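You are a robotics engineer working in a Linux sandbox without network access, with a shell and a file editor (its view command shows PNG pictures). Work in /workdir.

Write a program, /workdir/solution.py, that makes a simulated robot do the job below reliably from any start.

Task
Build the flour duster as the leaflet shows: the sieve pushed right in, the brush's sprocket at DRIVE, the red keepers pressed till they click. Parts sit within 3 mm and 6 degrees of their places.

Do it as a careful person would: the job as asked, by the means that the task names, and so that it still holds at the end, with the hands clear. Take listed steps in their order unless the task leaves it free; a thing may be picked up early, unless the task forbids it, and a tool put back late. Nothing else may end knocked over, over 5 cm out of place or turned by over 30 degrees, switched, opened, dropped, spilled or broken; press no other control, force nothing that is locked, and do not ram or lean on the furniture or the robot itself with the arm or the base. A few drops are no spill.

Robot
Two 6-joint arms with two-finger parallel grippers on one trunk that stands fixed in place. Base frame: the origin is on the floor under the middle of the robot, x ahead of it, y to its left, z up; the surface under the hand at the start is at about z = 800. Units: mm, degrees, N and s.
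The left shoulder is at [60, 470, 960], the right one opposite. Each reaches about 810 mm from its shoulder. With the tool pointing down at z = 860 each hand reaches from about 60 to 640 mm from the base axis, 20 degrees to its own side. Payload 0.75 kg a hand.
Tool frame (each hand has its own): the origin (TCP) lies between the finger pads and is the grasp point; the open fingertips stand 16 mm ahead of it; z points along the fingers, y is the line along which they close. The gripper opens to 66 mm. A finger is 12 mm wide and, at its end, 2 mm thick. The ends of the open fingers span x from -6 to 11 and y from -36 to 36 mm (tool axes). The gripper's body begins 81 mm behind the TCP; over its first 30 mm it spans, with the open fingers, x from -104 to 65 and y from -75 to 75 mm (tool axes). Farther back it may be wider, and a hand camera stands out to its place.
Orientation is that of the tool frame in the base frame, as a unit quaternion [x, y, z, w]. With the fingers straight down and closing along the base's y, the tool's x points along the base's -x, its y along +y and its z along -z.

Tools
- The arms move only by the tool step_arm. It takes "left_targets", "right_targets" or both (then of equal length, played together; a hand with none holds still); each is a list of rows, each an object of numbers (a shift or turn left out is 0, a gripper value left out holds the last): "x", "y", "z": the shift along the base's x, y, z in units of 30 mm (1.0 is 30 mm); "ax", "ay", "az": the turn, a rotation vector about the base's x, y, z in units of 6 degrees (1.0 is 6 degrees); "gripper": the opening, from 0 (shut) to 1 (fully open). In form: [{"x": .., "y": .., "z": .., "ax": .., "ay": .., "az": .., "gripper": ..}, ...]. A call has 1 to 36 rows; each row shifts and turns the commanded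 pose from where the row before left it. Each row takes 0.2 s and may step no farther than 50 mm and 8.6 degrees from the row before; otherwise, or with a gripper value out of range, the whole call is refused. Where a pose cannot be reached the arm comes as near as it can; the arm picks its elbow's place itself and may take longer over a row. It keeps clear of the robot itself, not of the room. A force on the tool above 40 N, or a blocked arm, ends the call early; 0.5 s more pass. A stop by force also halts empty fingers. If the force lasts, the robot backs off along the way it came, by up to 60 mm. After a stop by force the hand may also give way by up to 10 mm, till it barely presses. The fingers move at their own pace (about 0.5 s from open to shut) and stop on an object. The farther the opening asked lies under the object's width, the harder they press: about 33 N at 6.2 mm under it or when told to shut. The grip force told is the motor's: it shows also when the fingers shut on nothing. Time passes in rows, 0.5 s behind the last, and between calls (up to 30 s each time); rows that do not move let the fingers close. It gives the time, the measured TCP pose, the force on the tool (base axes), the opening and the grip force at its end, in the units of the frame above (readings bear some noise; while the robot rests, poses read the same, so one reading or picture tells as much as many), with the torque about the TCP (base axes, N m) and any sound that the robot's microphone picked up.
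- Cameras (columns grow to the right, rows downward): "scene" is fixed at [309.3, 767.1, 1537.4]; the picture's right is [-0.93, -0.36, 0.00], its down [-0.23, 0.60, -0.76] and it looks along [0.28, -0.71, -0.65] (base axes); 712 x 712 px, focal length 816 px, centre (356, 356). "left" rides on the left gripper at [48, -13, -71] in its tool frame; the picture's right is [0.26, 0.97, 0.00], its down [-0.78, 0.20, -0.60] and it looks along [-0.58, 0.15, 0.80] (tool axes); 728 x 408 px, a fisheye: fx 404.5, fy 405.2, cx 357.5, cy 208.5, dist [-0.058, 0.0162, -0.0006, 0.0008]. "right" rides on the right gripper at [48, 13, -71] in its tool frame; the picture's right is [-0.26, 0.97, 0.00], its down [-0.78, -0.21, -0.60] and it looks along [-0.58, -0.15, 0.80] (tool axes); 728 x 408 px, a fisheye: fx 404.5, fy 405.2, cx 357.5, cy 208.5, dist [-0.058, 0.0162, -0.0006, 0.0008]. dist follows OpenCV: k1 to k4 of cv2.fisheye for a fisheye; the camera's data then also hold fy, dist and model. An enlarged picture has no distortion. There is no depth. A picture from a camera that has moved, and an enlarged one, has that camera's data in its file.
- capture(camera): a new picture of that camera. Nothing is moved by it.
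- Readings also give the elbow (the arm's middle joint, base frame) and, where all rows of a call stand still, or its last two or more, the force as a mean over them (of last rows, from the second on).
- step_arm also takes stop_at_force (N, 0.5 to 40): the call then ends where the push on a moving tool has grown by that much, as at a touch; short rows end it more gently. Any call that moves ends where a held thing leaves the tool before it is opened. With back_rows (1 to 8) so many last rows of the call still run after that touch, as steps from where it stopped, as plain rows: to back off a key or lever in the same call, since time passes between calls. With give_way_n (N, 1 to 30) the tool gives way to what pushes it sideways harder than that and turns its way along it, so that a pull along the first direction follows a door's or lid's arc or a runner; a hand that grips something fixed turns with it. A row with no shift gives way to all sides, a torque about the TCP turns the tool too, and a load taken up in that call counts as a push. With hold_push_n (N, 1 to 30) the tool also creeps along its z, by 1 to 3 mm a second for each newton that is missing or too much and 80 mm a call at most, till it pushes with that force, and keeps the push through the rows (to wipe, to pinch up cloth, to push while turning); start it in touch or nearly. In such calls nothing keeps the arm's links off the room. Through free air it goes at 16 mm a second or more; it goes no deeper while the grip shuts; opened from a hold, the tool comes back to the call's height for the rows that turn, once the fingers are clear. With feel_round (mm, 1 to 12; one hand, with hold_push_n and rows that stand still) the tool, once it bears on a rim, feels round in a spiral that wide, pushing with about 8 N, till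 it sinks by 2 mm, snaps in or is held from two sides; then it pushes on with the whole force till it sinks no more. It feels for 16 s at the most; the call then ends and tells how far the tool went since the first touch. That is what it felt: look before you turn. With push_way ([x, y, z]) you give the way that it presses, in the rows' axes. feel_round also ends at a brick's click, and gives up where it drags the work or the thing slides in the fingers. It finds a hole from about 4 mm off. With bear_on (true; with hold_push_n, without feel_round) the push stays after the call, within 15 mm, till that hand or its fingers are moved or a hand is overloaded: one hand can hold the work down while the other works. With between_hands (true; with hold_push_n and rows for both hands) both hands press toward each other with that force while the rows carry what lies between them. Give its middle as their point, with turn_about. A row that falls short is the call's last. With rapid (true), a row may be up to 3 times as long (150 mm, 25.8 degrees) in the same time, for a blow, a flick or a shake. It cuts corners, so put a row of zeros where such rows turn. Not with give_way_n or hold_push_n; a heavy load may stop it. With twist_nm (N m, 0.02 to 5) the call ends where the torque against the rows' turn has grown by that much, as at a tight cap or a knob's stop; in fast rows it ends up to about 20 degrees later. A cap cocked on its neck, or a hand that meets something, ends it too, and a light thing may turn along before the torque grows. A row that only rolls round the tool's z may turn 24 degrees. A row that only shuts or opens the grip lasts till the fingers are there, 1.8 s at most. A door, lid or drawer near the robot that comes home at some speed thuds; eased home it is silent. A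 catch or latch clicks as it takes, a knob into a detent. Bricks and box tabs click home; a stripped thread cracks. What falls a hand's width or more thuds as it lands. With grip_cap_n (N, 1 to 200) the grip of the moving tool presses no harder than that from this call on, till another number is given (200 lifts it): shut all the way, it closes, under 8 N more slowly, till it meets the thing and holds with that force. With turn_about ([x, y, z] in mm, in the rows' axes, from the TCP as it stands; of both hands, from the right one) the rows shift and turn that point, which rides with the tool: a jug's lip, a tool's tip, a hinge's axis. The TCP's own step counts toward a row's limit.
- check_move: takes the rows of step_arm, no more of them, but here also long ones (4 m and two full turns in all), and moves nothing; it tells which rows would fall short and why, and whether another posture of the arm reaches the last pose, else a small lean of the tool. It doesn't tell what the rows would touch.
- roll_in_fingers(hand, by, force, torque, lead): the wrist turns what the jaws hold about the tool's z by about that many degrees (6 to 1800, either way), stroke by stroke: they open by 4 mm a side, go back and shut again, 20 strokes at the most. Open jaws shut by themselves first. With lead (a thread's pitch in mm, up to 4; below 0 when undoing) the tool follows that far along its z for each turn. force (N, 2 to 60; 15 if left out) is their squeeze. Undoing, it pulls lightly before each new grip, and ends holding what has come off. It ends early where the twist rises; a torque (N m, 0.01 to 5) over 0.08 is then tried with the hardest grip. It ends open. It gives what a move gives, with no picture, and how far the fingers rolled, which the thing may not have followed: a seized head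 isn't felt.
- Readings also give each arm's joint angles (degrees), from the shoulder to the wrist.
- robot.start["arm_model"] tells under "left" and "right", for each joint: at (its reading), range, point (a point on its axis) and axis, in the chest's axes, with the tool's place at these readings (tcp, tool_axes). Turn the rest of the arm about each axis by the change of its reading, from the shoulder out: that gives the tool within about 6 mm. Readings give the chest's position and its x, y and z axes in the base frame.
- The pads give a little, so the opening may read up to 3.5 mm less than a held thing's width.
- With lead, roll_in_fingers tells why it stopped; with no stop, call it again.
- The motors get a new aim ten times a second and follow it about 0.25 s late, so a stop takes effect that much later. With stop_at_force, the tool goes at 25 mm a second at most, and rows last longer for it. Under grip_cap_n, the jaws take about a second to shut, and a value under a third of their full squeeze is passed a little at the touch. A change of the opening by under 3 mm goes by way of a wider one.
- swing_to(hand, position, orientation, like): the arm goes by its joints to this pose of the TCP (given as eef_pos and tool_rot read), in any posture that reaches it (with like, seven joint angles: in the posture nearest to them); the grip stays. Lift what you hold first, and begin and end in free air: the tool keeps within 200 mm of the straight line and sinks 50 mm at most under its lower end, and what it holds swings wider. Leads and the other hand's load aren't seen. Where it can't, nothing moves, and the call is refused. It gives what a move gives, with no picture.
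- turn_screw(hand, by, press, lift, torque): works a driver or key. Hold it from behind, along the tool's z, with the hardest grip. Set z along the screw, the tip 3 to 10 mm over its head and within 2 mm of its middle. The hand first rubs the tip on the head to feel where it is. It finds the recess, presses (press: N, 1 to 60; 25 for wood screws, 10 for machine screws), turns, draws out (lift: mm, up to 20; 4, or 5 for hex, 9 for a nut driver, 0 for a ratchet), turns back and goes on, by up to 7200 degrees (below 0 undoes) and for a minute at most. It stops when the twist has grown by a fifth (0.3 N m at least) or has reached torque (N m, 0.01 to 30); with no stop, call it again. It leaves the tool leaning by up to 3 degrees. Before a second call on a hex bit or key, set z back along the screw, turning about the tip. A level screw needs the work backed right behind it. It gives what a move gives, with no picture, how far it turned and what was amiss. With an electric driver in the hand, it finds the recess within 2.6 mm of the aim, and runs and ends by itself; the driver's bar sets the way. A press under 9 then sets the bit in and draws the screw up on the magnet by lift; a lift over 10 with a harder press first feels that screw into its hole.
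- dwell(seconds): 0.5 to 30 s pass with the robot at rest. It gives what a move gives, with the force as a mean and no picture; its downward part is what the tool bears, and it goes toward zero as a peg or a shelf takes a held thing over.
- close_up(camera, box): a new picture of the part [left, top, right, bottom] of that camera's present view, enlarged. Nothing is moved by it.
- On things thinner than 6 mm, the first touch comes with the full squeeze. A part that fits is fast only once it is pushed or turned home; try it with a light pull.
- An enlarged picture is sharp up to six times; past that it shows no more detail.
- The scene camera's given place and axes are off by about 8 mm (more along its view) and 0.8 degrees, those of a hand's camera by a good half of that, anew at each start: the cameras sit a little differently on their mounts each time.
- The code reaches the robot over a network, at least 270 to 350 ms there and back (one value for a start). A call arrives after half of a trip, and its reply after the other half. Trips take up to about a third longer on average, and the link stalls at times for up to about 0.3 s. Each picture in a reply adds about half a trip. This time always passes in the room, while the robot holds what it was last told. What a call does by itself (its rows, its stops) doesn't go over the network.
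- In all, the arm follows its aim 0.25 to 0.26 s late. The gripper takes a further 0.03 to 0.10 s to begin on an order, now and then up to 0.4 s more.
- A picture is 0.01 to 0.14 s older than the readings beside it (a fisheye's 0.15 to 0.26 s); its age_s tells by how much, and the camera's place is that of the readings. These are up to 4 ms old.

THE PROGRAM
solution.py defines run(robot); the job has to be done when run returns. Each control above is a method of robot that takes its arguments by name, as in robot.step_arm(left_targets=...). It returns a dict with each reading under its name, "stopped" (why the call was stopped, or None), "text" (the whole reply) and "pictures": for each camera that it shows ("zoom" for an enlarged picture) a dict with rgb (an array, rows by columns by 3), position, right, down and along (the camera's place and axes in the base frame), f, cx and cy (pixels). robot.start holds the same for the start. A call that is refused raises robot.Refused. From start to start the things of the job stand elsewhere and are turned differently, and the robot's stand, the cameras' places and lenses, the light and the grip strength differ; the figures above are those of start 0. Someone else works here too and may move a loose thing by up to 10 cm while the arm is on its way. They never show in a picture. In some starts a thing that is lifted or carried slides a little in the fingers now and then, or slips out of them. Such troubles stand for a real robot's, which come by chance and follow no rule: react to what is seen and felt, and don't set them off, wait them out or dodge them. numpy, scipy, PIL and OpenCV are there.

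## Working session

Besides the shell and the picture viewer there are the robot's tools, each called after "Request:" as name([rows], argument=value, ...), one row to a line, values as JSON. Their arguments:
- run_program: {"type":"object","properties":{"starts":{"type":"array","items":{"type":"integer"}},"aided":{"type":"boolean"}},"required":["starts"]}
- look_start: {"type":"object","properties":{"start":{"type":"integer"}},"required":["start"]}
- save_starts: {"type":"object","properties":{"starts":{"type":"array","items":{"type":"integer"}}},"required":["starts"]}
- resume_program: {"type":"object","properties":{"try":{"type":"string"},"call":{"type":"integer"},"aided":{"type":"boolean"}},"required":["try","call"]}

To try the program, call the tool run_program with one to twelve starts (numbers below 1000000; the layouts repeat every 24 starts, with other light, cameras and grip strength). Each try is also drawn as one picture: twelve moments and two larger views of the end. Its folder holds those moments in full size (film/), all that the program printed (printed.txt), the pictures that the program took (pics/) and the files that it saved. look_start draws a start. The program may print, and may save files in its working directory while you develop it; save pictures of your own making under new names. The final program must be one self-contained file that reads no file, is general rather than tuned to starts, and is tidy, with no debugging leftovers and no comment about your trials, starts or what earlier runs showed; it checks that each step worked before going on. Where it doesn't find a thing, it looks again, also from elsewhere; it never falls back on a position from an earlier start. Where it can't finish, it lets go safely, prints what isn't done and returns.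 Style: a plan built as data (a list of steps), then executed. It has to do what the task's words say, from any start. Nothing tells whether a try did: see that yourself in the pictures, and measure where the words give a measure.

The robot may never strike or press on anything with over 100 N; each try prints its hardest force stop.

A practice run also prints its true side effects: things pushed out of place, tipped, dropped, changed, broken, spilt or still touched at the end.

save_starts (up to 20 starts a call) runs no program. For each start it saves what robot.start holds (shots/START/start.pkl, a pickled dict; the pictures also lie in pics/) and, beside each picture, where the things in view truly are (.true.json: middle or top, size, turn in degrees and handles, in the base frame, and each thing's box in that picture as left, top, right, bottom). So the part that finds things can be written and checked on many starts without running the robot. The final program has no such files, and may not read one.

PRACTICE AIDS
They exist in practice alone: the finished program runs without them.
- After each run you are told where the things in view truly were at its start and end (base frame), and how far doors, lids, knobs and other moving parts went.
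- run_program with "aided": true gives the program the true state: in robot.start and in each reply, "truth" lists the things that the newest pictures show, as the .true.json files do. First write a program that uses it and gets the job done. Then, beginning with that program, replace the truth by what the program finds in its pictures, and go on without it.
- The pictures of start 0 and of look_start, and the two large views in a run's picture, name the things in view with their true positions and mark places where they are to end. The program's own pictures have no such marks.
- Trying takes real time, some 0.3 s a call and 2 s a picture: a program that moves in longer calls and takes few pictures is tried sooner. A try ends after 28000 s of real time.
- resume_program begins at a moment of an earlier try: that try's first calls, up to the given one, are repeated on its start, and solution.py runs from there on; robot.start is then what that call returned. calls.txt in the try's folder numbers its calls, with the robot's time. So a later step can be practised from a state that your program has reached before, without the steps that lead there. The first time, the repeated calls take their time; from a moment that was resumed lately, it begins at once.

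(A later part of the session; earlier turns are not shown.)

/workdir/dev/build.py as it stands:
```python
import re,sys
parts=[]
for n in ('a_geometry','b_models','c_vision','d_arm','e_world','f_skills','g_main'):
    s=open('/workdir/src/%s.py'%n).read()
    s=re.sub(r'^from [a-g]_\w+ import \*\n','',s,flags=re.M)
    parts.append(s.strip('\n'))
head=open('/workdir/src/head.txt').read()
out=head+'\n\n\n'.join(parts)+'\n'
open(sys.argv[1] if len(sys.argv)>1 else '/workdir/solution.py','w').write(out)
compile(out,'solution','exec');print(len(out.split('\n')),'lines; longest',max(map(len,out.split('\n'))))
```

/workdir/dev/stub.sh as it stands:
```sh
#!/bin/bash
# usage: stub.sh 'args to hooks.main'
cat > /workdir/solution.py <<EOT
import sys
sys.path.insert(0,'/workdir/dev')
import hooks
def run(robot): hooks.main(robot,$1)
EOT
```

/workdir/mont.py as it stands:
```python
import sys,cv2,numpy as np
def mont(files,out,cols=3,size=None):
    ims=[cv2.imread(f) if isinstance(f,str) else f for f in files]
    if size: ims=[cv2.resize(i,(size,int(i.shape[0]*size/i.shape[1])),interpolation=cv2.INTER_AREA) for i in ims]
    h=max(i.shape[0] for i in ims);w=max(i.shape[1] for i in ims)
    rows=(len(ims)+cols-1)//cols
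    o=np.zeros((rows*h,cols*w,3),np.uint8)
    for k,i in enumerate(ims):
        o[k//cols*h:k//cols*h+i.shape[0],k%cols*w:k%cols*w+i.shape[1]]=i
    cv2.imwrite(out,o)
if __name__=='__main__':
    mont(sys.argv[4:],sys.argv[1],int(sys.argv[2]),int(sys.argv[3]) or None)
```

Request:
run_program(starts=[136,137,138,139,140,141,142,143,144,145,146,147])

```text
start 136: the program ran to its end; ended at 604 s after 297 calls; force stops 0; side effects: none; picture: runs/056_start136/film.png
truly, at the start (base frame, mm): flour duster trough middle [684.0, 75.0, 844.0], turned 156.0 degrees; sieve drawer middle [543.0, 498.0, 814.0], turned -172.0 degrees; shaft bearing middle [499.0, 98.0, 809.0], turned 20.0 degrees; shaft bearing middle [585.0, 213.0, 809.0], turned 25.0 degrees; brush roller middle [571.0, -262.0, 833.0], turned -82.0 degrees; duster lid middle [742.0, -301.0, 824.0], turned -96.0 degrees; bearing keeper middle [634.0, 386.0, 821.0], turned 99.0 degrees; bearing keeper middle [502.0, 181.0, 813.0], turned -115.0 degrees; green parts board middle [690.0, 379.0, 808.0], turned -91.0 degrees
truly, at the end (base frame, mm): flour duster trough middle [411.0, 31.0, 844.0], turned -146.0 degrees; sieve drawer middle [398.0, 51.0, 837.0], turned -146.0 degrees; shaft bearing middle [490.0, 83.0, 851.0], turned 34.0 degrees; shaft bearing middle [334.0, -21.0, 851.0], turned 34.0 degrees; brush roller middle [409.0, 28.0, 856.0], turned -146.0 degrees; duster lid middle [413.0, 32.0, 896.0], turned 33.0 degrees; bearing keeper middle [490.0, 83.0, 874.0], turned 34.0 degrees; bearing keeper middle [333.0, -21.0, 874.0], turned -147.0 degrees
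truly, parts that move: dial turns from 0 (shut) to 355 (open) degrees: 0 at the start, 0 to 0 on the way, 0 at the end
lay the brush in: the brush has shifted in the fingers
The flour duster is built.

start 137: the program ran to its end; ended at 550 s after 265 calls; force stops 0; side effects: none; picture: runs/056_start137/film.png
truly, at the start (base frame, mm): flour duster trough middle [571.0, -53.0, 844.0], turned 157.0 degrees; sieve drawer middle [635.0, 381.0, 815.0], turned 81.0 degrees; shaft bearing middle [514.0, 251.0, 817.0], turned 112.0 degrees; shaft bearing middle [589.0, 92.0, 809.0], turned -59.0 degrees; brush roller middle [561.0, -346.0, 833.0], turned -89.0 degrees; duster lid middle [666.0, -438.0, 824.0], turned -91.0 degrees; bearing keeper middle [445.0, 373.0, 813.0], turned -10.0 degrees; bearing keeper middle [527.0, 296.0, 821.0], turned -32.0 degrees; green parts board middle [640.0, 270.0, 808.0], turned -90.0 degrees
truly, at the end (base frame, mm): flour duster trough middle [386.0, 45.0, 844.0], turned -148.0 degrees; sieve drawer middle [374.0, 66.0, 837.0], turned -148.0 degrees; shaft bearing middle [466.0, 95.0, 851.0], turned 32.0 degrees; shaft bearing middle [306.0, -4.0, 851.0], turned -148.0 degrees; brush roller middle [383.0, 44.0, 856.0], turned -148.0 degrees; duster lid middle [385.0, 44.0, 896.0], turned 32.0 degrees; bearing keeper middle [466.0, 95.0, 874.0], turned 33.0 degrees; bearing keeper middle [306.0, -5.0, 874.0], turned -148.0 degrees
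truly, parts that move: dial turns from 0 (shut) to 355 (open) degrees: 0 at the start, 0 to 0 on the way, 0 at the end
The flour duster is built.

start 138: the program ran to its end; ended at 562 s after 267 calls; force stops 0; side effects: none; picture: runs/056_start138/film.png
truly, at the start (base frame, mm): flour duster trough middle [628.0, 24.0, 844.0], turned -97.0 degrees; sieve drawer middle [669.0, 295.0, 824.0], turned 77.0 degrees; shaft bearing middle [535.0, 415.0, 817.0], turned -103.0 degrees; shaft bearing middle [461.0, 61.0, 809.0], turned -15.0 degrees; brush roller middle [537.0, -267.0, 833.0], turned -96.0 degrees; duster lid middle [459.0, -248.0, 821.0], turned 86.0 degrees; bearing keeper middle [431.0, 300.0, 813.0], turned -84.0 degrees; bearing keeper middle [461.0, 220.0, 813.0], turned 6.0 degrees
truly, at the end (base frame, mm): flour duster trough middle [378.0, 44.0, 844.0], turned -147.0 degrees; sieve drawer middle [365.0, 64.0, 837.0], turned -147.0 degrees; shaft bearing middle [457.0, 95.0, 851.0], turned -148.0 degrees; shaft bearing middle [299.0, -6.0, 851.0], turned 33.0 degrees; brush roller middle [375.0, 42.0, 856.0], turned -148.0 degrees; duster lid middle [377.0, 44.0, 896.0], turned 33.0 degrees; bearing keeper middle [458.0, 95.0, 874.0], turned -147.0 degrees; bearing keeper middle [299.0, -7.0, 874.0], turned 33.0 degrees
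truly, parts that move: dial turns from 0 (shut) to 355 (open) degrees: 0 at the start, 0 to 0 on the way, 0 at the end
bring the trough within reach: the trough is not where it was
The flour duster is built.

start 139: the program ran to its end; ended at 599 s after 294 calls; force stops 0; side effects: none; picture: runs/056_start139/film.png
truly, at the start (base frame, mm): flour duster trough middle [470.0, -84.0, 844.0], turned 163.0 degrees; sieve drawer middle [697.0, 144.0, 822.0], turned -92.0 degrees; shaft bearing middle [351.0, 298.0, 809.0], turned -112.0 degrees; shaft bearing middle [488.0, 249.0, 808.0], turned 2.0 degrees; brush roller middle [528.0, -354.0, 833.0], turned -100.0 degrees; duster lid middle [696.0, -461.0, 824.0], turned -81.0 degrees; bearing keeper middle [411.0, 236.0, 813.0], turned -123.0 degrees; bearing keeper middle [390.0, 53.0, 813.0], turned -55.0 degrees; green parts board middle [640.0, 220.0, 808.0], turned -90.0 degrees
truly, at the end (base frame, mm): flour duster trough middle [374.0, 51.0, 844.0], turned -146.0 degrees; sieve drawer middle [361.0, 70.0, 837.0], turned -146.0 degrees; shaft bearing middle [452.0, 103.0, 851.0], turned -145.0 degrees; shaft bearing middle [297.0, -3.0, 851.0], turned 34.0 degrees; brush roller middle [371.0, 48.0, 856.0], turned -146.0 degrees; duster lid middle [373.0, 50.0, 896.0], turned 34.0 degrees; bearing keeper middle [297.0, -2.0, 874.0], turned -145.0 degrees; bearing keeper middle [452.0, 103.0, 874.0], turned -145.0 degrees
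truly, parts that move: dial turns from 0 (shut) to 355 (open) degrees: 0 at the start, 0 to 0 on the way, 0 at the end
The flour duster is built.

start 140: the program ran to its end; ended at 607 s after 289 calls; force stops 0; side effects: none; picture: runs/056_start140/film.png
truly, at the start (base frame, mm): flour duster trough middle [575.0, 13.0, 844.0], turned 10.0 degrees; sieve drawer middle [711.0, 320.0, 824.0], turned -90.0 degrees; shaft bearing middle [576.0, 337.0, 817.0], turned 116.0 degrees; shaft bearing middle [501.0, 157.0, 809.0], turned 49.0 degrees; brush roller middle [531.0, -265.0, 833.0], turned -81.0 degrees; duster lid middle [660.0, -328.0, 824.0], turned 69.0 degrees; bearing keeper middle [548.0, 481.0, 813.0], turned 93.0 degrees; bearing keeper middle [553.0, 408.0, 821.0], turned 44.0 degrees; green fittings board middle [604.0, -250.0, 818.0], turned -81.0 degrees; green parts board middle [640.0, 320.0, 808.0], turned -90.0 degrees
truly, at the end (base frame, mm): flour duster trough middle [372.0, 53.0, 844.0], turned -143.0 degrees; sieve drawer middle [358.0, 72.0, 837.0], turned -143.0 degrees; shaft bearing middle [448.0, 109.0, 851.0], turned 36.0 degrees; shaft bearing middle [296.0, -3.0, 851.0], turned 37.0 degrees; brush roller middle [369.0, 50.0, 856.0], turned -144.0 degrees; duster lid middle [372.0, 52.0, 896.0], turned 37.0 degrees; bearing keeper middle [448.0, 109.0, 874.0], turned 37.0 degrees; bearing keeper middle [297.0, -3.0, 874.0], turned 37.0 degrees
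truly, parts that move: dial turns from 0 (shut) to 355 (open) degrees: 0 at the start, 0 to 0 on the way, 0 at the end
The flour duster is built.

start 141: the program ran to its end; ended at 716 s after 330 calls; force stops 0; side effects: none; picture: runs/056_start141/film.png
truly, at the start (base frame, mm): flour duster trough middle [565.0, 38.0, 844.0], turned 81.0 degrees; sieve drawer middle [711.0, 320.0, 824.0], turned -90.0 degrees; shaft bearing middle [610.0, 291.0, 817.0], turned 0.0 degrees; shaft bearing middle [607.0, 469.0, 808.0], turned 94.0 degrees; brush roller middle [563.0, -291.0, 833.0], turned -87.0 degrees; duster lid middle [712.0, -322.0, 824.0], turned 122.0 degrees; bearing keeper middle [389.0, 299.0, 813.0], turned 96.0 degrees; bearing keeper middle [395.0, 226.0, 813.0], turned 161.0 degrees
truly, at the end (base frame, mm): flour duster trough middle [376.0, 48.0, 844.0], turned -149.0 degrees; sieve drawer middle [364.0, 70.0, 837.0], turned -149.0 degrees; shaft bearing middle [296.0, -1.0, 851.0], turned 32.0 degrees; shaft bearing middle [456.0, 98.0, 851.0], turned -148.0 degrees; brush roller middle [374.0, 46.0, 856.0], turned -148.0 degrees; duster lid middle [375.0, 47.0, 896.0], turned -148.0 degrees; bearing keeper middle [456.0, 98.0, 874.0], turned 32.0 degrees; bearing keeper middle [296.0, -1.0, 874.0], turned -148.0 degrees
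truly, parts that move: dial turns from 0 (shut) to 355 (open) degrees: 0 at the start, 0 to 0 on the way, 0 at the end
measure the arms: the views of the trough disagree
push the sieve in: the sieve has shifted in the fingers
push the sieve in: the sieve has shifted in the fingers
The flour duster is built.

start 142: the program ran to its end; ended at 582 s after 264 calls; force stops 0; side effects: none; picture: runs/056_start142/film.png
truly, at the start (base frame, mm): flour duster trough middle [537.0, 83.0, 844.0], turned 138.0 degrees; sieve drawer middle [791.0, 392.0, 824.0], turned 25.0 degrees; shaft bearing middle [594.0, 470.0, 817.0], turned -6.0 degrees; shaft bearing middle [635.0, 347.0, 817.0], turned -31.0 degrees; brush roller middle [564.0, -281.0, 833.0], turned -78.0 degrees; duster lid middle [722.0, -299.0, 824.0], turned -141.0 degrees; bearing keeper middle [531.0, 419.0, 808.0], turned -91.0 degrees; bearing keeper middle [560.0, 344.0, 821.0], turned -19.0 degrees; green parts board middle [690.0, 370.0, 808.0], turned -90.0 degrees; dial middle [590.0, 650.0, 848.0], turned to 0.0 degrees (shut 0.0, open 355.0)
truly, at the end (base frame, mm): flour duster trough middle [421.0, 54.0, 844.0], turned -145.0 degrees; sieve drawer middle [408.0, 74.0, 837.0], turned -145.0 degrees; shaft bearing middle [497.0, 108.0, 851.0], turned -145.0 degrees; shaft bearing middle [343.0, 0.0, 851.0], turned -145.0 degrees; brush roller middle [417.0, 52.0, 856.0], turned -145.0 degrees; duster lid middle [420.0, 54.0, 896.0], turned -145.0 degrees; bearing keeper middle [498.0, 108.0, 874.0], turned -145.0 degrees; bearing keeper middle [344.0, 0.0, 874.0], turned -145.0 degrees
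truly, parts that move: dial turns from 0 (shut) to 355 (open) degrees: 0 at the start, 0 to 0 on the way, 0 at the end
The flour duster is built.

start 143: the program ran to its end; ended at 639 s after 308 calls; force stops 0; side effects: none; picture: runs/056_start143/film.png
truly, at the start (base frame, mm): flour duster trough middle [617.0, 35.0, 844.0], turned -143.0 degrees; sieve drawer middle [740.0, 410.0, 820.0], turned -169.0 degrees; shaft bearing middle [500.0, 200.0, 815.0], turned -80.0 degrees; shaft bearing middle [433.0, 241.0, 809.0], turned 68.0 degrees; brush roller middle [518.0, -294.0, 833.0], turned -80.0 degrees; duster lid middle [670.0, -329.0, 824.0], turned 74.0 degrees; bearing keeper middle [415.0, 335.0, 813.0], turned 140.0 degrees; bearing keeper middle [563.0, 250.0, 821.0], turned -75.0 degrees; tool box lid middle [570.0, 935.0, 975.0], turned to -0.0 degrees (shut 0.0, open 100.0); dial middle [540.0, 600.0, 848.0], turned to 0.0 degrees (shut 0.0, open 355.0); kitchen timer middle [540.0, 600.0, 817.0], turned -90.0 degrees; steel tool box middle [575.0, 944.0, 885.0], turned -90.0 degrees
truly, at the end (base frame, mm): flour duster trough middle [385.0, 51.0, 844.0], turned -144.0 degrees; sieve drawer middle [370.0, 71.0, 837.0], turned -144.0 degrees; shaft bearing middle [309.0, -4.0, 851.0], turned 35.0 degrees; shaft bearing middle [462.0, 106.0, 851.0], turned 36.0 degrees; brush roller middle [382.0, 48.0, 856.0], turned -144.0 degrees; duster lid middle [385.0, 52.0, 896.0], turned 36.0 degrees; bearing keeper middle [461.0, 106.0, 874.0], turned 35.0 degrees; bearing keeper middle [308.0, -3.0, 874.0], turned -145.0 degrees
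truly, parts that move: tool box lid turns from 0 (shut) to 100 (open) degrees: -0 at the start, -0 to -0 on the way, -0 at the end; dial turns from 0 (shut) to 355 (open) degrees: 0 at the start, 0 to 0 on the way, 0 at the end
push the sieve in: the sieve is not where it was
seat the bearing at DRIVE: the bearing has shifted in the fingers
The flour duster is built.

start 144: the program ran to its end; ended at 564 s after 267 calls; force stops 0; side effects: none; picture: runs/056_start144/film.png
truly, at the start (base frame, mm): flour duster trough middle [600.0, -22.0, 844.0], turned 129.0 degrees; sieve drawer middle [743.0, 353.0, 821.0], turned -129.0 degrees; shaft bearing middle [356.0, 220.0, 809.0], turned -60.0 degrees; shaft bearing middle [493.0, 164.0, 813.0], turned 103.0 degrees; brush roller middle [521.0, -344.0, 833.0], turned -85.0 degrees; duster lid middle [636.0, -304.0, 824.0], turned -110.0 degrees; bearing keeper middle [511.0, 382.0, 821.0], turned 141.0 degrees; bearing keeper middle [428.0, 252.0, 813.0], turned -37.0 degrees; green fittings board middle [595.0, -334.0, 818.0], turned -85.0 degrees
truly, at the end (base frame, mm): flour duster trough middle [377.0, 48.0, 844.0], turned -150.0 degrees; sieve drawer middle [365.0, 70.0, 837.0], turned -150.0 degrees; shaft bearing middle [296.0, 1.0, 851.0], turned -150.0 degrees; brush roller middle [373.0, 45.0, 856.0], turned -150.0 degrees; duster lid middle [377.0, 49.0, 896.0], turned -150.0 degrees; bearing keeper middle [458.0, 95.0, 874.0], turned 30.0 degrees; bearing keeper middle [295.0, 1.0, 874.0], turned -150.0 degrees
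truly, parts that move: dial turns from 0 (shut) to 355 (open) degrees: 0 at the start, 0 to 0 on the way, 0 at the end
The flour duster is built.

start 145: the program ran to its end; ended at 539 s after 247 calls; force stops 0; side effects: none; picture: runs/056_start145/film.png
truly, at the start (base frame, mm): flour duster trough middle [617.0, 7.0, 844.0], turned 176.0 degrees; sieve drawer middle [711.0, 320.0, 824.0], turned -90.0 degrees; shaft bearing middle [462.0, 277.0, 809.0], turned 163.0 degrees; shaft bearing middle [540.0, 241.0, 817.0], turned 155.0 degrees; brush roller middle [530.0, -245.0, 833.0], turned -101.0 degrees; duster lid middle [666.0, -322.0, 824.0], turned -72.0 degrees; bearing keeper middle [566.0, 343.0, 821.0], turned 77.0 degrees; bearing keeper middle [542.0, 144.0, 813.0], turned 69.0 degrees; green fittings board middle [604.0, -255.0, 818.0], turned -101.0 degrees
truly, at the end (base frame, mm): flour duster trough middle [385.0, 55.0, 844.0], turned -146.0 degrees; sieve drawer middle [372.0, 75.0, 837.0], turned -146.0 degrees; shaft bearing middle [463.0, 107.0, 851.0], turned -146.0 degrees; shaft bearing middle [306.0, 3.0, 851.0], turned -148.0 degrees; brush roller middle [381.0, 52.0, 856.0], turned -146.0 degrees; duster lid middle [383.0, 54.0, 896.0], turned 34.0 degrees; bearing keeper middle [463.0, 107.0, 874.0], turned 34.0 degrees; bearing keeper middle [306.0, 3.0, 874.0], turned 34.0 degrees
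truly, parts that move: dial turns from 0 (shut) to 355 (open) degrees: 0 at the start, 0 to 0 on the way, 0 at the end
put the lid on: the lid has shifted in the fingers
The flour duster is built.

start 146: the program ran to its end; ended at 639 s after 301 calls; force stops 0; side effects: none; picture: runs/056_start146/film.png
truly, at the start (base frame, mm): flour duster trough middle [531.0, 21.0, 844.0], turned -136.0 degrees; sieve drawer middle [692.0, 308.0, 824.0], turned -78.0 degrees; shaft bearing middle [588.0, 223.0, 817.0], turned 3.0 degrees; shaft bearing middle [379.0, 255.0, 809.0], turned -24.0 degrees; brush roller middle [551.0, -304.0, 833.0], turned -95.0 degrees; duster lid middle [680.0, -311.0, 824.0], turned -95.0 degrees; bearing keeper middle [534.0, 456.0, 819.0], turned 12.0 degrees; bearing keeper middle [584.0, 298.0, 821.0], turned -122.0 degrees; green parts board middle [640.0, 320.0, 808.0], turned -90.0 degrees; green fittings board middle [626.0, -306.0, 818.0], turned -95.0 degrees; dial middle [540.0, 600.0, 848.0], turned to 0.0 degrees (shut 0.0, open 355.0)
truly, at the end (base frame, mm): flour duster trough middle [382.0, 47.0, 844.0], turned -147.0 degrees; sieve drawer middle [370.0, 67.0, 837.0], turned -147.0 degrees; shaft bearing middle [304.0, -5.0, 851.0], turned 33.0 degrees; shaft bearing middle [461.0, 98.0, 851.0], turned 33.0 degrees; brush roller middle [379.0, 44.0, 856.0], turned -147.0 degrees; duster lid middle [384.0, 47.0, 896.0], turned 33.0 degrees; bearing keeper middle [461.0, 98.0, 874.0], turned -147.0 degrees; bearing keeper middle [304.0, -5.0, 874.0], turned -147.0 degrees
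truly, parts that move: dial turns from 0 (shut) to 355 (open) degrees: 0 at the start, 0 to 0 on the way, 0 at the end
seat the bearing at DRIVE: the bearing is not where it was
The flour duster is built.

start 147: the program ran to its end; ended at 521 s after 236 calls; force stops 0; side effects: none; picture: runs/056_start147/film.png
truly, at the start (base frame, mm): flour duster trough middle [618.0, 59.0, 844.0], turned 11.0 degrees; sieve drawer middle [703.0, 358.0, 824.0], turned -87.0 degrees; shaft bearing middle [492.0, 250.0, 814.0], turned -52.0 degrees; shaft bearing middle [555.0, 244.0, 817.0], turned -125.0 degrees; brush roller middle [551.0, -259.0, 833.0], turned -91.0 degrees; duster lid middle [677.0, -195.0, 824.0], turned 62.0 degrees; bearing keeper middle [377.0, 341.0, 813.0], turned -11.0 degrees; bearing keeper middle [489.0, 348.0, 819.0], turned -78.0 degrees; green parts board middle [632.0, 354.0, 808.0], turned -87.0 degrees
truly, at the end (base frame, mm): flour duster trough middle [370.0, 44.0, 844.0], turned -148.0 degrees; sieve drawer middle [358.0, 65.0, 837.0], turned -148.0 degrees; shaft bearing middle [450.0, 94.0, 851.0], turned 32.0 degrees; shaft bearing middle [291.0, -7.0, 851.0], turned -148.0 degrees; brush roller middle [367.0, 41.0, 856.0], turned -148.0 degrees; duster lid middle [370.0, 44.0, 896.0], turned 32.0 degrees; bearing keeper middle [291.0, -7.0, 874.0], turned 33.0 degrees; bearing keeper middle [450.0, 94.0, 874.0], turned 32.0 degrees
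truly, parts that move: dial turns from 0 (shut) to 355 (open) degrees: 0 at the start, 0 to 0 on the way, 0 at the end
The flour duster is built.
```

View /workdir/runs/056_start144/film.png

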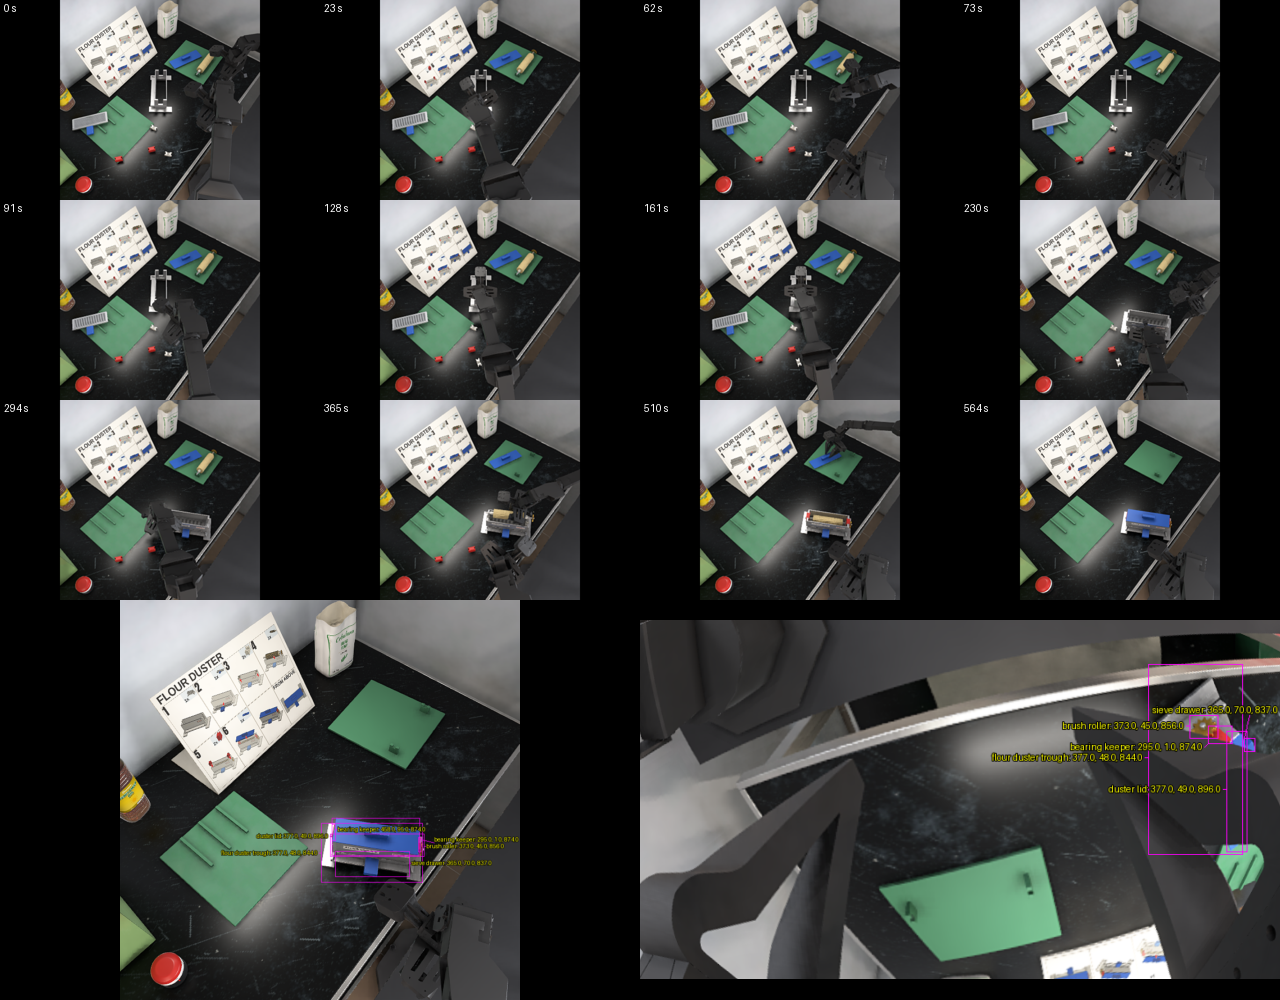

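```bash
cd /workdir; ls runs/056_start141 runs/056_start141/film; head -50 runs/056_start141/calls.txt | cut -c1-140; for s in 136 137 138 139 140 141 142 143 144 145 146 147; do echo $s $(grep -o -i "snap\|click\|pop\|thud" runs/056_start$s/calls.txt | sort | uniq -c); done
```

```text
runs/056_start141:
calls.txt
film
film.png
pics
printed.txt
solution.py

runs/056_start141/film:
00_0s.png
01_37s.png
02_64s.png
03_102s.png
04_132s.png
05_168s.png
06_235s.png
07_292s.png
08_413s.png
09_579s.png
10_642s.png
11_716s.png
1 3.2 s step_arm
2 3.6 s capture
3 8.4 s step_arm
4 8.8 s capture
5 13.4 s step_arm
6 16.3 s step_arm
7 16.7 s capture
8 17.8 s close_up
9 19.1 s close_up
10 23.7 s step_arm
11 24.0 s capture
12 29.4 s step_arm
13 29.8 s close_up
14 37.2 s step_arm
15 37.6 s close_up
16 43.0 s step_arm
17 43.6 s close_up
18 49.4 s step_arm
19 49.8 s close_up
20 52.8 s step_arm
21 53.2 s close_up
22 58.2 s step_arm
23 58.6 s close_up
24 62.0 s step_arm
25 62.4 s close_up
26 64.3 s step_arm
27 65.5 s step_arm
28 69.2 s step_arm
29 69.5 s capture
30 70.3 s close_up
31 71.5 s close_up
32 75.4 s step_arm
33 75.8 s capture
34 81.5 s step_arm
35 81.8 s close_up
36 89.3 s step_arm
37 89.7 s close_up
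38 95.4 s step_arm
39 95.8 s close_up
40 101.7 s step_arm
41 104.9 s step_arm
42 105.2 s capture
43 111.1 s step_arm
44 111.5 s close_up
45 119.2 s step_arm
46 119.6 s close_up
47 124.1 s step_arm
48 124.5 s close_up
49 129.6 s step_arm
50 130.0 s capture
136
137
138
139
140
141
142
143
144
145
146
147
```

```bash
cd /workdir; dev/stub.sh "quiet=True,upto=3"
```

```text
(no output)
```

Request:
run_program(starts=[141], aided=true)

```text
start 141: the program ran to its end; ended at 75 s after 26 calls; force stops 0; side effects: none; picture: runs/057_start141/film.png
truly, at the start (base frame, mm): flour duster trough middle [565.0, 38.0, 844.0], turned 81.0 degrees; sieve drawer middle [711.0, 320.0, 824.0], turned -90.0 degrees; shaft bearing middle [610.0, 291.0, 817.0], turned 0.0 degrees; shaft bearing middle [607.0, 469.0, 808.0], turned 94.0 degrees; brush roller middle [563.0, -291.0, 833.0], turned -87.0 degrees; duster lid middle [712.0, -322.0, 824.0], turned 122.0 degrees; bearing keeper middle [389.0, 299.0, 813.0], turned 96.0 degrees; bearing keeper middle [395.0, 226.0, 813.0], turned 161.0 degrees
truly, at the end (base frame, mm): flour duster trough middle [565.0, 38.0, 844.0], turned 81.0 degrees; sieve drawer middle [711.0, 320.0, 824.0], turned -90.0 degrees; shaft bearing middle [610.0, 291.0, 817.0], turned 0.0 degrees; shaft bearing middle [607.0, 469.0, 808.0], turned 94.0 degrees; brush roller middle [563.0, -291.0, 833.0], turned -87.0 degrees; duster lid middle [712.0, -322.0, 824.0], turned 122.0 degrees; bearing keeper middle [389.0, 299.0, 813.0], turned 96.0 degrees; bearing keeper middle [395.0, 226.0, 813.0], turned 161.0 degrees; green fittings board middle [637.0, -283.0, 818.0], turned -87.0 degrees
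truly, parts that move: dial turns from 0 (shut) to 355 (open) degrees: 0 at the start, 0 to 0 on the way, 0 at the end
```

```bash
cd /workdir; cp dev/solution_056.py solution.py; cut -c1-170 runs/057_start141/trace.txt | head -60
```

```text
[0 0s] == step 0 align the left camera
[2 3s] fix left [-1.8  2.   1.5  0.  -0.   0.1]
[2 3s] == step 1 align the right camera
[4 8s] fix right [ 5.5 -3.  -9.8  0.   0.1  0.5]
[4 8s] == step 2 measure the arms
[8 16s] spot trough scene 2.13 (566.1 30.2 1.9 y80.5 t0.4) err [ 1.  -7.5  1.9] y-0 tilt 0 0.6s
[9 16s] spot trough scene 2.14 (566.1 30.2 1.8 y80.5 t0.4) err [ 1.  -7.5  1.8] y-0 tilt 0 0.7s
[9 16s] calib 0.06 [0. 0. 0. 0. 0. 0.] [0. 0. 0. 0. 0. 0.] (563.6 37.4 0.0 y80.5 t0.0) 0.1s
[11 23s] spot trough left 2.17 (574.5 41.3 2.3 y82.1 t2.2) err [8.  2.5 2.3] y1 tilt 0 0.6s
[11 23s] calib 0.11 [-0.  -0.1 -0.  -2.6  0.8  1.9] [ 0. -0. -0.  0.  0. -0.] (558.0 29.5 0.0 y80.4 t0.0) 0.2s
[13 29s] spot trough left 2.06 (554.7 27.6 0.2 y80.2 t0.4) err [-10.  -10.2   0.2] y-1 tilt 0 0.8s
[13 29s] calib 0.21 [-0.1 -0.  -0.1 -2.7  0.3  1.9] [-0.  0. -0.  0.  0. -0.] (557.8 27.2 0.0 y80.4 t0.0) 0.4s
[15 36s] spot trough left 2.20 (557.7 27.0 -0.3 y80.4 t0.5) err [ -7.1 -10.7  -0.3] y-1 tilt 0 0.7s
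[15 36s] calib 0.35 [-0.1 -0.  -0.  -2.7  0.3  2. ] [-0.  0. -0.  0.  0. -0.] (557.9 27.8 0.0 y80.4 t0.0) 0.5s
[17 43s] spot trough left 1.94 (558.8 27.0 -0.9 y80.4 t0.3) err [ -6.4 -10.9  -0.9] y-1 tilt 0 0.7s
[17 43s] calib 0.42 [ 0.1 -0.  -0.  -2.8  0.4  2.1] [-0.  0.  0.  0.  0.  0.] (558.3 28.4 0.0 y80.4 t0.0) 0.5s
[17 43s] calib 0.42 [ 0.1 -0.  -0.  -2.8  0.4  2.1] [ 0.  0. -0. -0. -0.  0.] (558.3 28.4 0.0 y80.4 t0.0) 0.8s
[20 55s] spot trough right 1.43 (559.1 30.8 -8.3 y79.3 t2.9) err [-3.7 -7.4 -8.4] y-2 tilt 0 0.7s
[20 55s] calib 0.42 [ 1.3 -0.  -0.  -2.8  0.4  2.3] [ 0.8 -0.1 -0.  -1.8 -1.4 -1.4] (567.3 38.9 0.0 y81.4 t0.0) 0.6s
[22 60s] spot trough right 1.74 (564.1 39.1 3.2 y81.5 t0.3) err [-0.9  0.8  3.2] y1 tilt 0 0.7s
[22 60s] calib 0.48 [ 1.3 -0.  -0.  -2.8  0.4  2.4] [ 0.9 -0.   0.  -2.  -1.8 -1.1] (566.9 38.8 0.0 y81.3 t0.0) 0.7s
[24 69s] spot trough right 1.86 (570.6 38.1 -0.3 y81.4 t0.5) err [ 5.3  0.3 -0.3] y0 tilt 0 0.6s
[24 69s] calib 0.58 [ 1.4 -0.  -0.  -2.8  0.5  2.5] [ 1.1 -0.  -0.  -2.  -1.8 -0.8] (567.2 39.5 0.0 y81.2 t0.0) 0.7s
[26 74s] spot trough right 1.77 (567.5 39.4 -0.5 y81.0 t0.1) err [ 2.4  1.4 -0.5] y0 tilt 0 0.7s
[26 74s] calib 0.57 [ 1.4 -0.  -0.  -2.8  0.5  2.5] [ 1.1  0.  -0.1 -2.  -1.8 -0.8] (567.4 39.9 0.0 y81.2 t0.0) 1.0s
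[26 74s] calib 0.57 [ 1.4 -0.  -0.  -2.8  0.5  2.5] [ 1.1  0.  -0.1 -2.  -1.8 -0.8] (567.4 39.9 0.0 y81.2 t0.0) 0.7s
[26 74s] == step 3 find the parts
[26 74s] cpu 19
```

```bash
cd /workdir; ls runs/056_start141/pics | grep png | head -24 | tr '\n' ' '; P=runs/056_start141/pics; python mont.py v/a.png 4 380 $(ls $P/*.png | sed -n 6,17p)
```

```text
000_left.png 000_right.png 000_scene.png 002_left.png 005_right.png 009_scene.png 010_zoom.png 011_zoom.png 014_left.png 017_zoom.png 020_zoom.png 023_zoom.png 026_zoom.png 028_zoom.png 031_zoom.png 033_zoom.png 038_scene.png 039_zoom.png 040_zoom.png 043_left.png 046_zoom.png 049_zoom.png 052_zoom.png 056_right.png 
```

View /workdir/v/a.png

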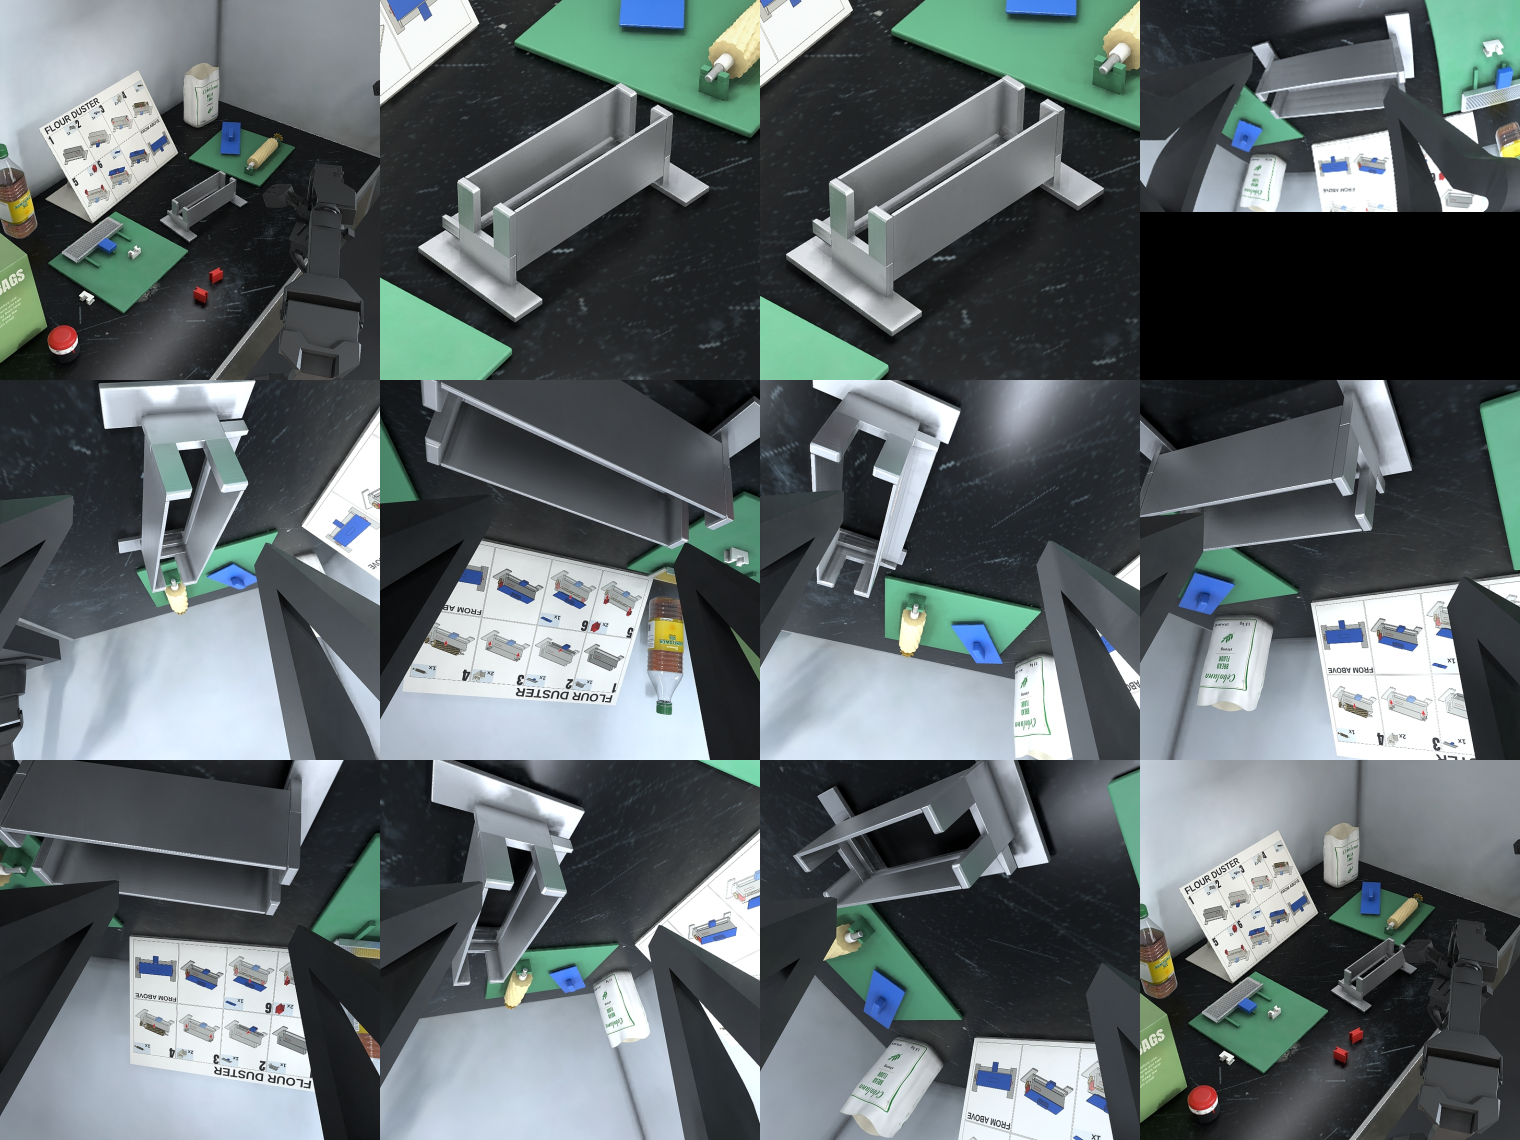

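```bash
cd /workdir; python dev/build.py /tmp/check.py; cmp /tmp/check.py solution.py && cmp solution.py dev/solution_056.py && echo "solution.py is the version of run 056"; head -30 solution.py; grep -n "open(\|pickle\|truth\|import " solution.py
```

```text
2238 lines; longest 125
solution.py is the version of run 056
"""Builds the flour duster: sieve, bearings, brush, keepers and lid go into the trough, in this order.

The parts are found by laying models of their shapes on the pictures. The arms and cameras are first measured
against the trough, which is then slid to where both hands reach it. Each part is looked at in the fingers, lined up,
put in and looked at again. The plan is the list PLAN at the end of this file.
"""
import collections
import contextlib
import itertools
import re

import cv2
import numpy as np
from scipy.optimize import least_squares
from scipy.spatial import ConvexHull
from scipy.spatial.transform import Rotation

# ---------------------------------------------------------------- geometry

X, Y, Z = np.eye(3)
TABLE = 800.0


def rot(vector):
    return cv2.Rodrigues(np.radians(np.asarray(vector, float)))[0]


def rotvec(matrix):
    return Rotation.from_matrix(matrix[:3, :3]).as_rotvec(degrees=True)

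7:import collections
8:import contextlib
9:import itertools
10:import re
12:import cv2
13:import numpy as np
14:from scipy.optimize import least_squares
15:from scipy.spatial import ConvexHull
16:from scipy.spatial.transform import Rotation
```

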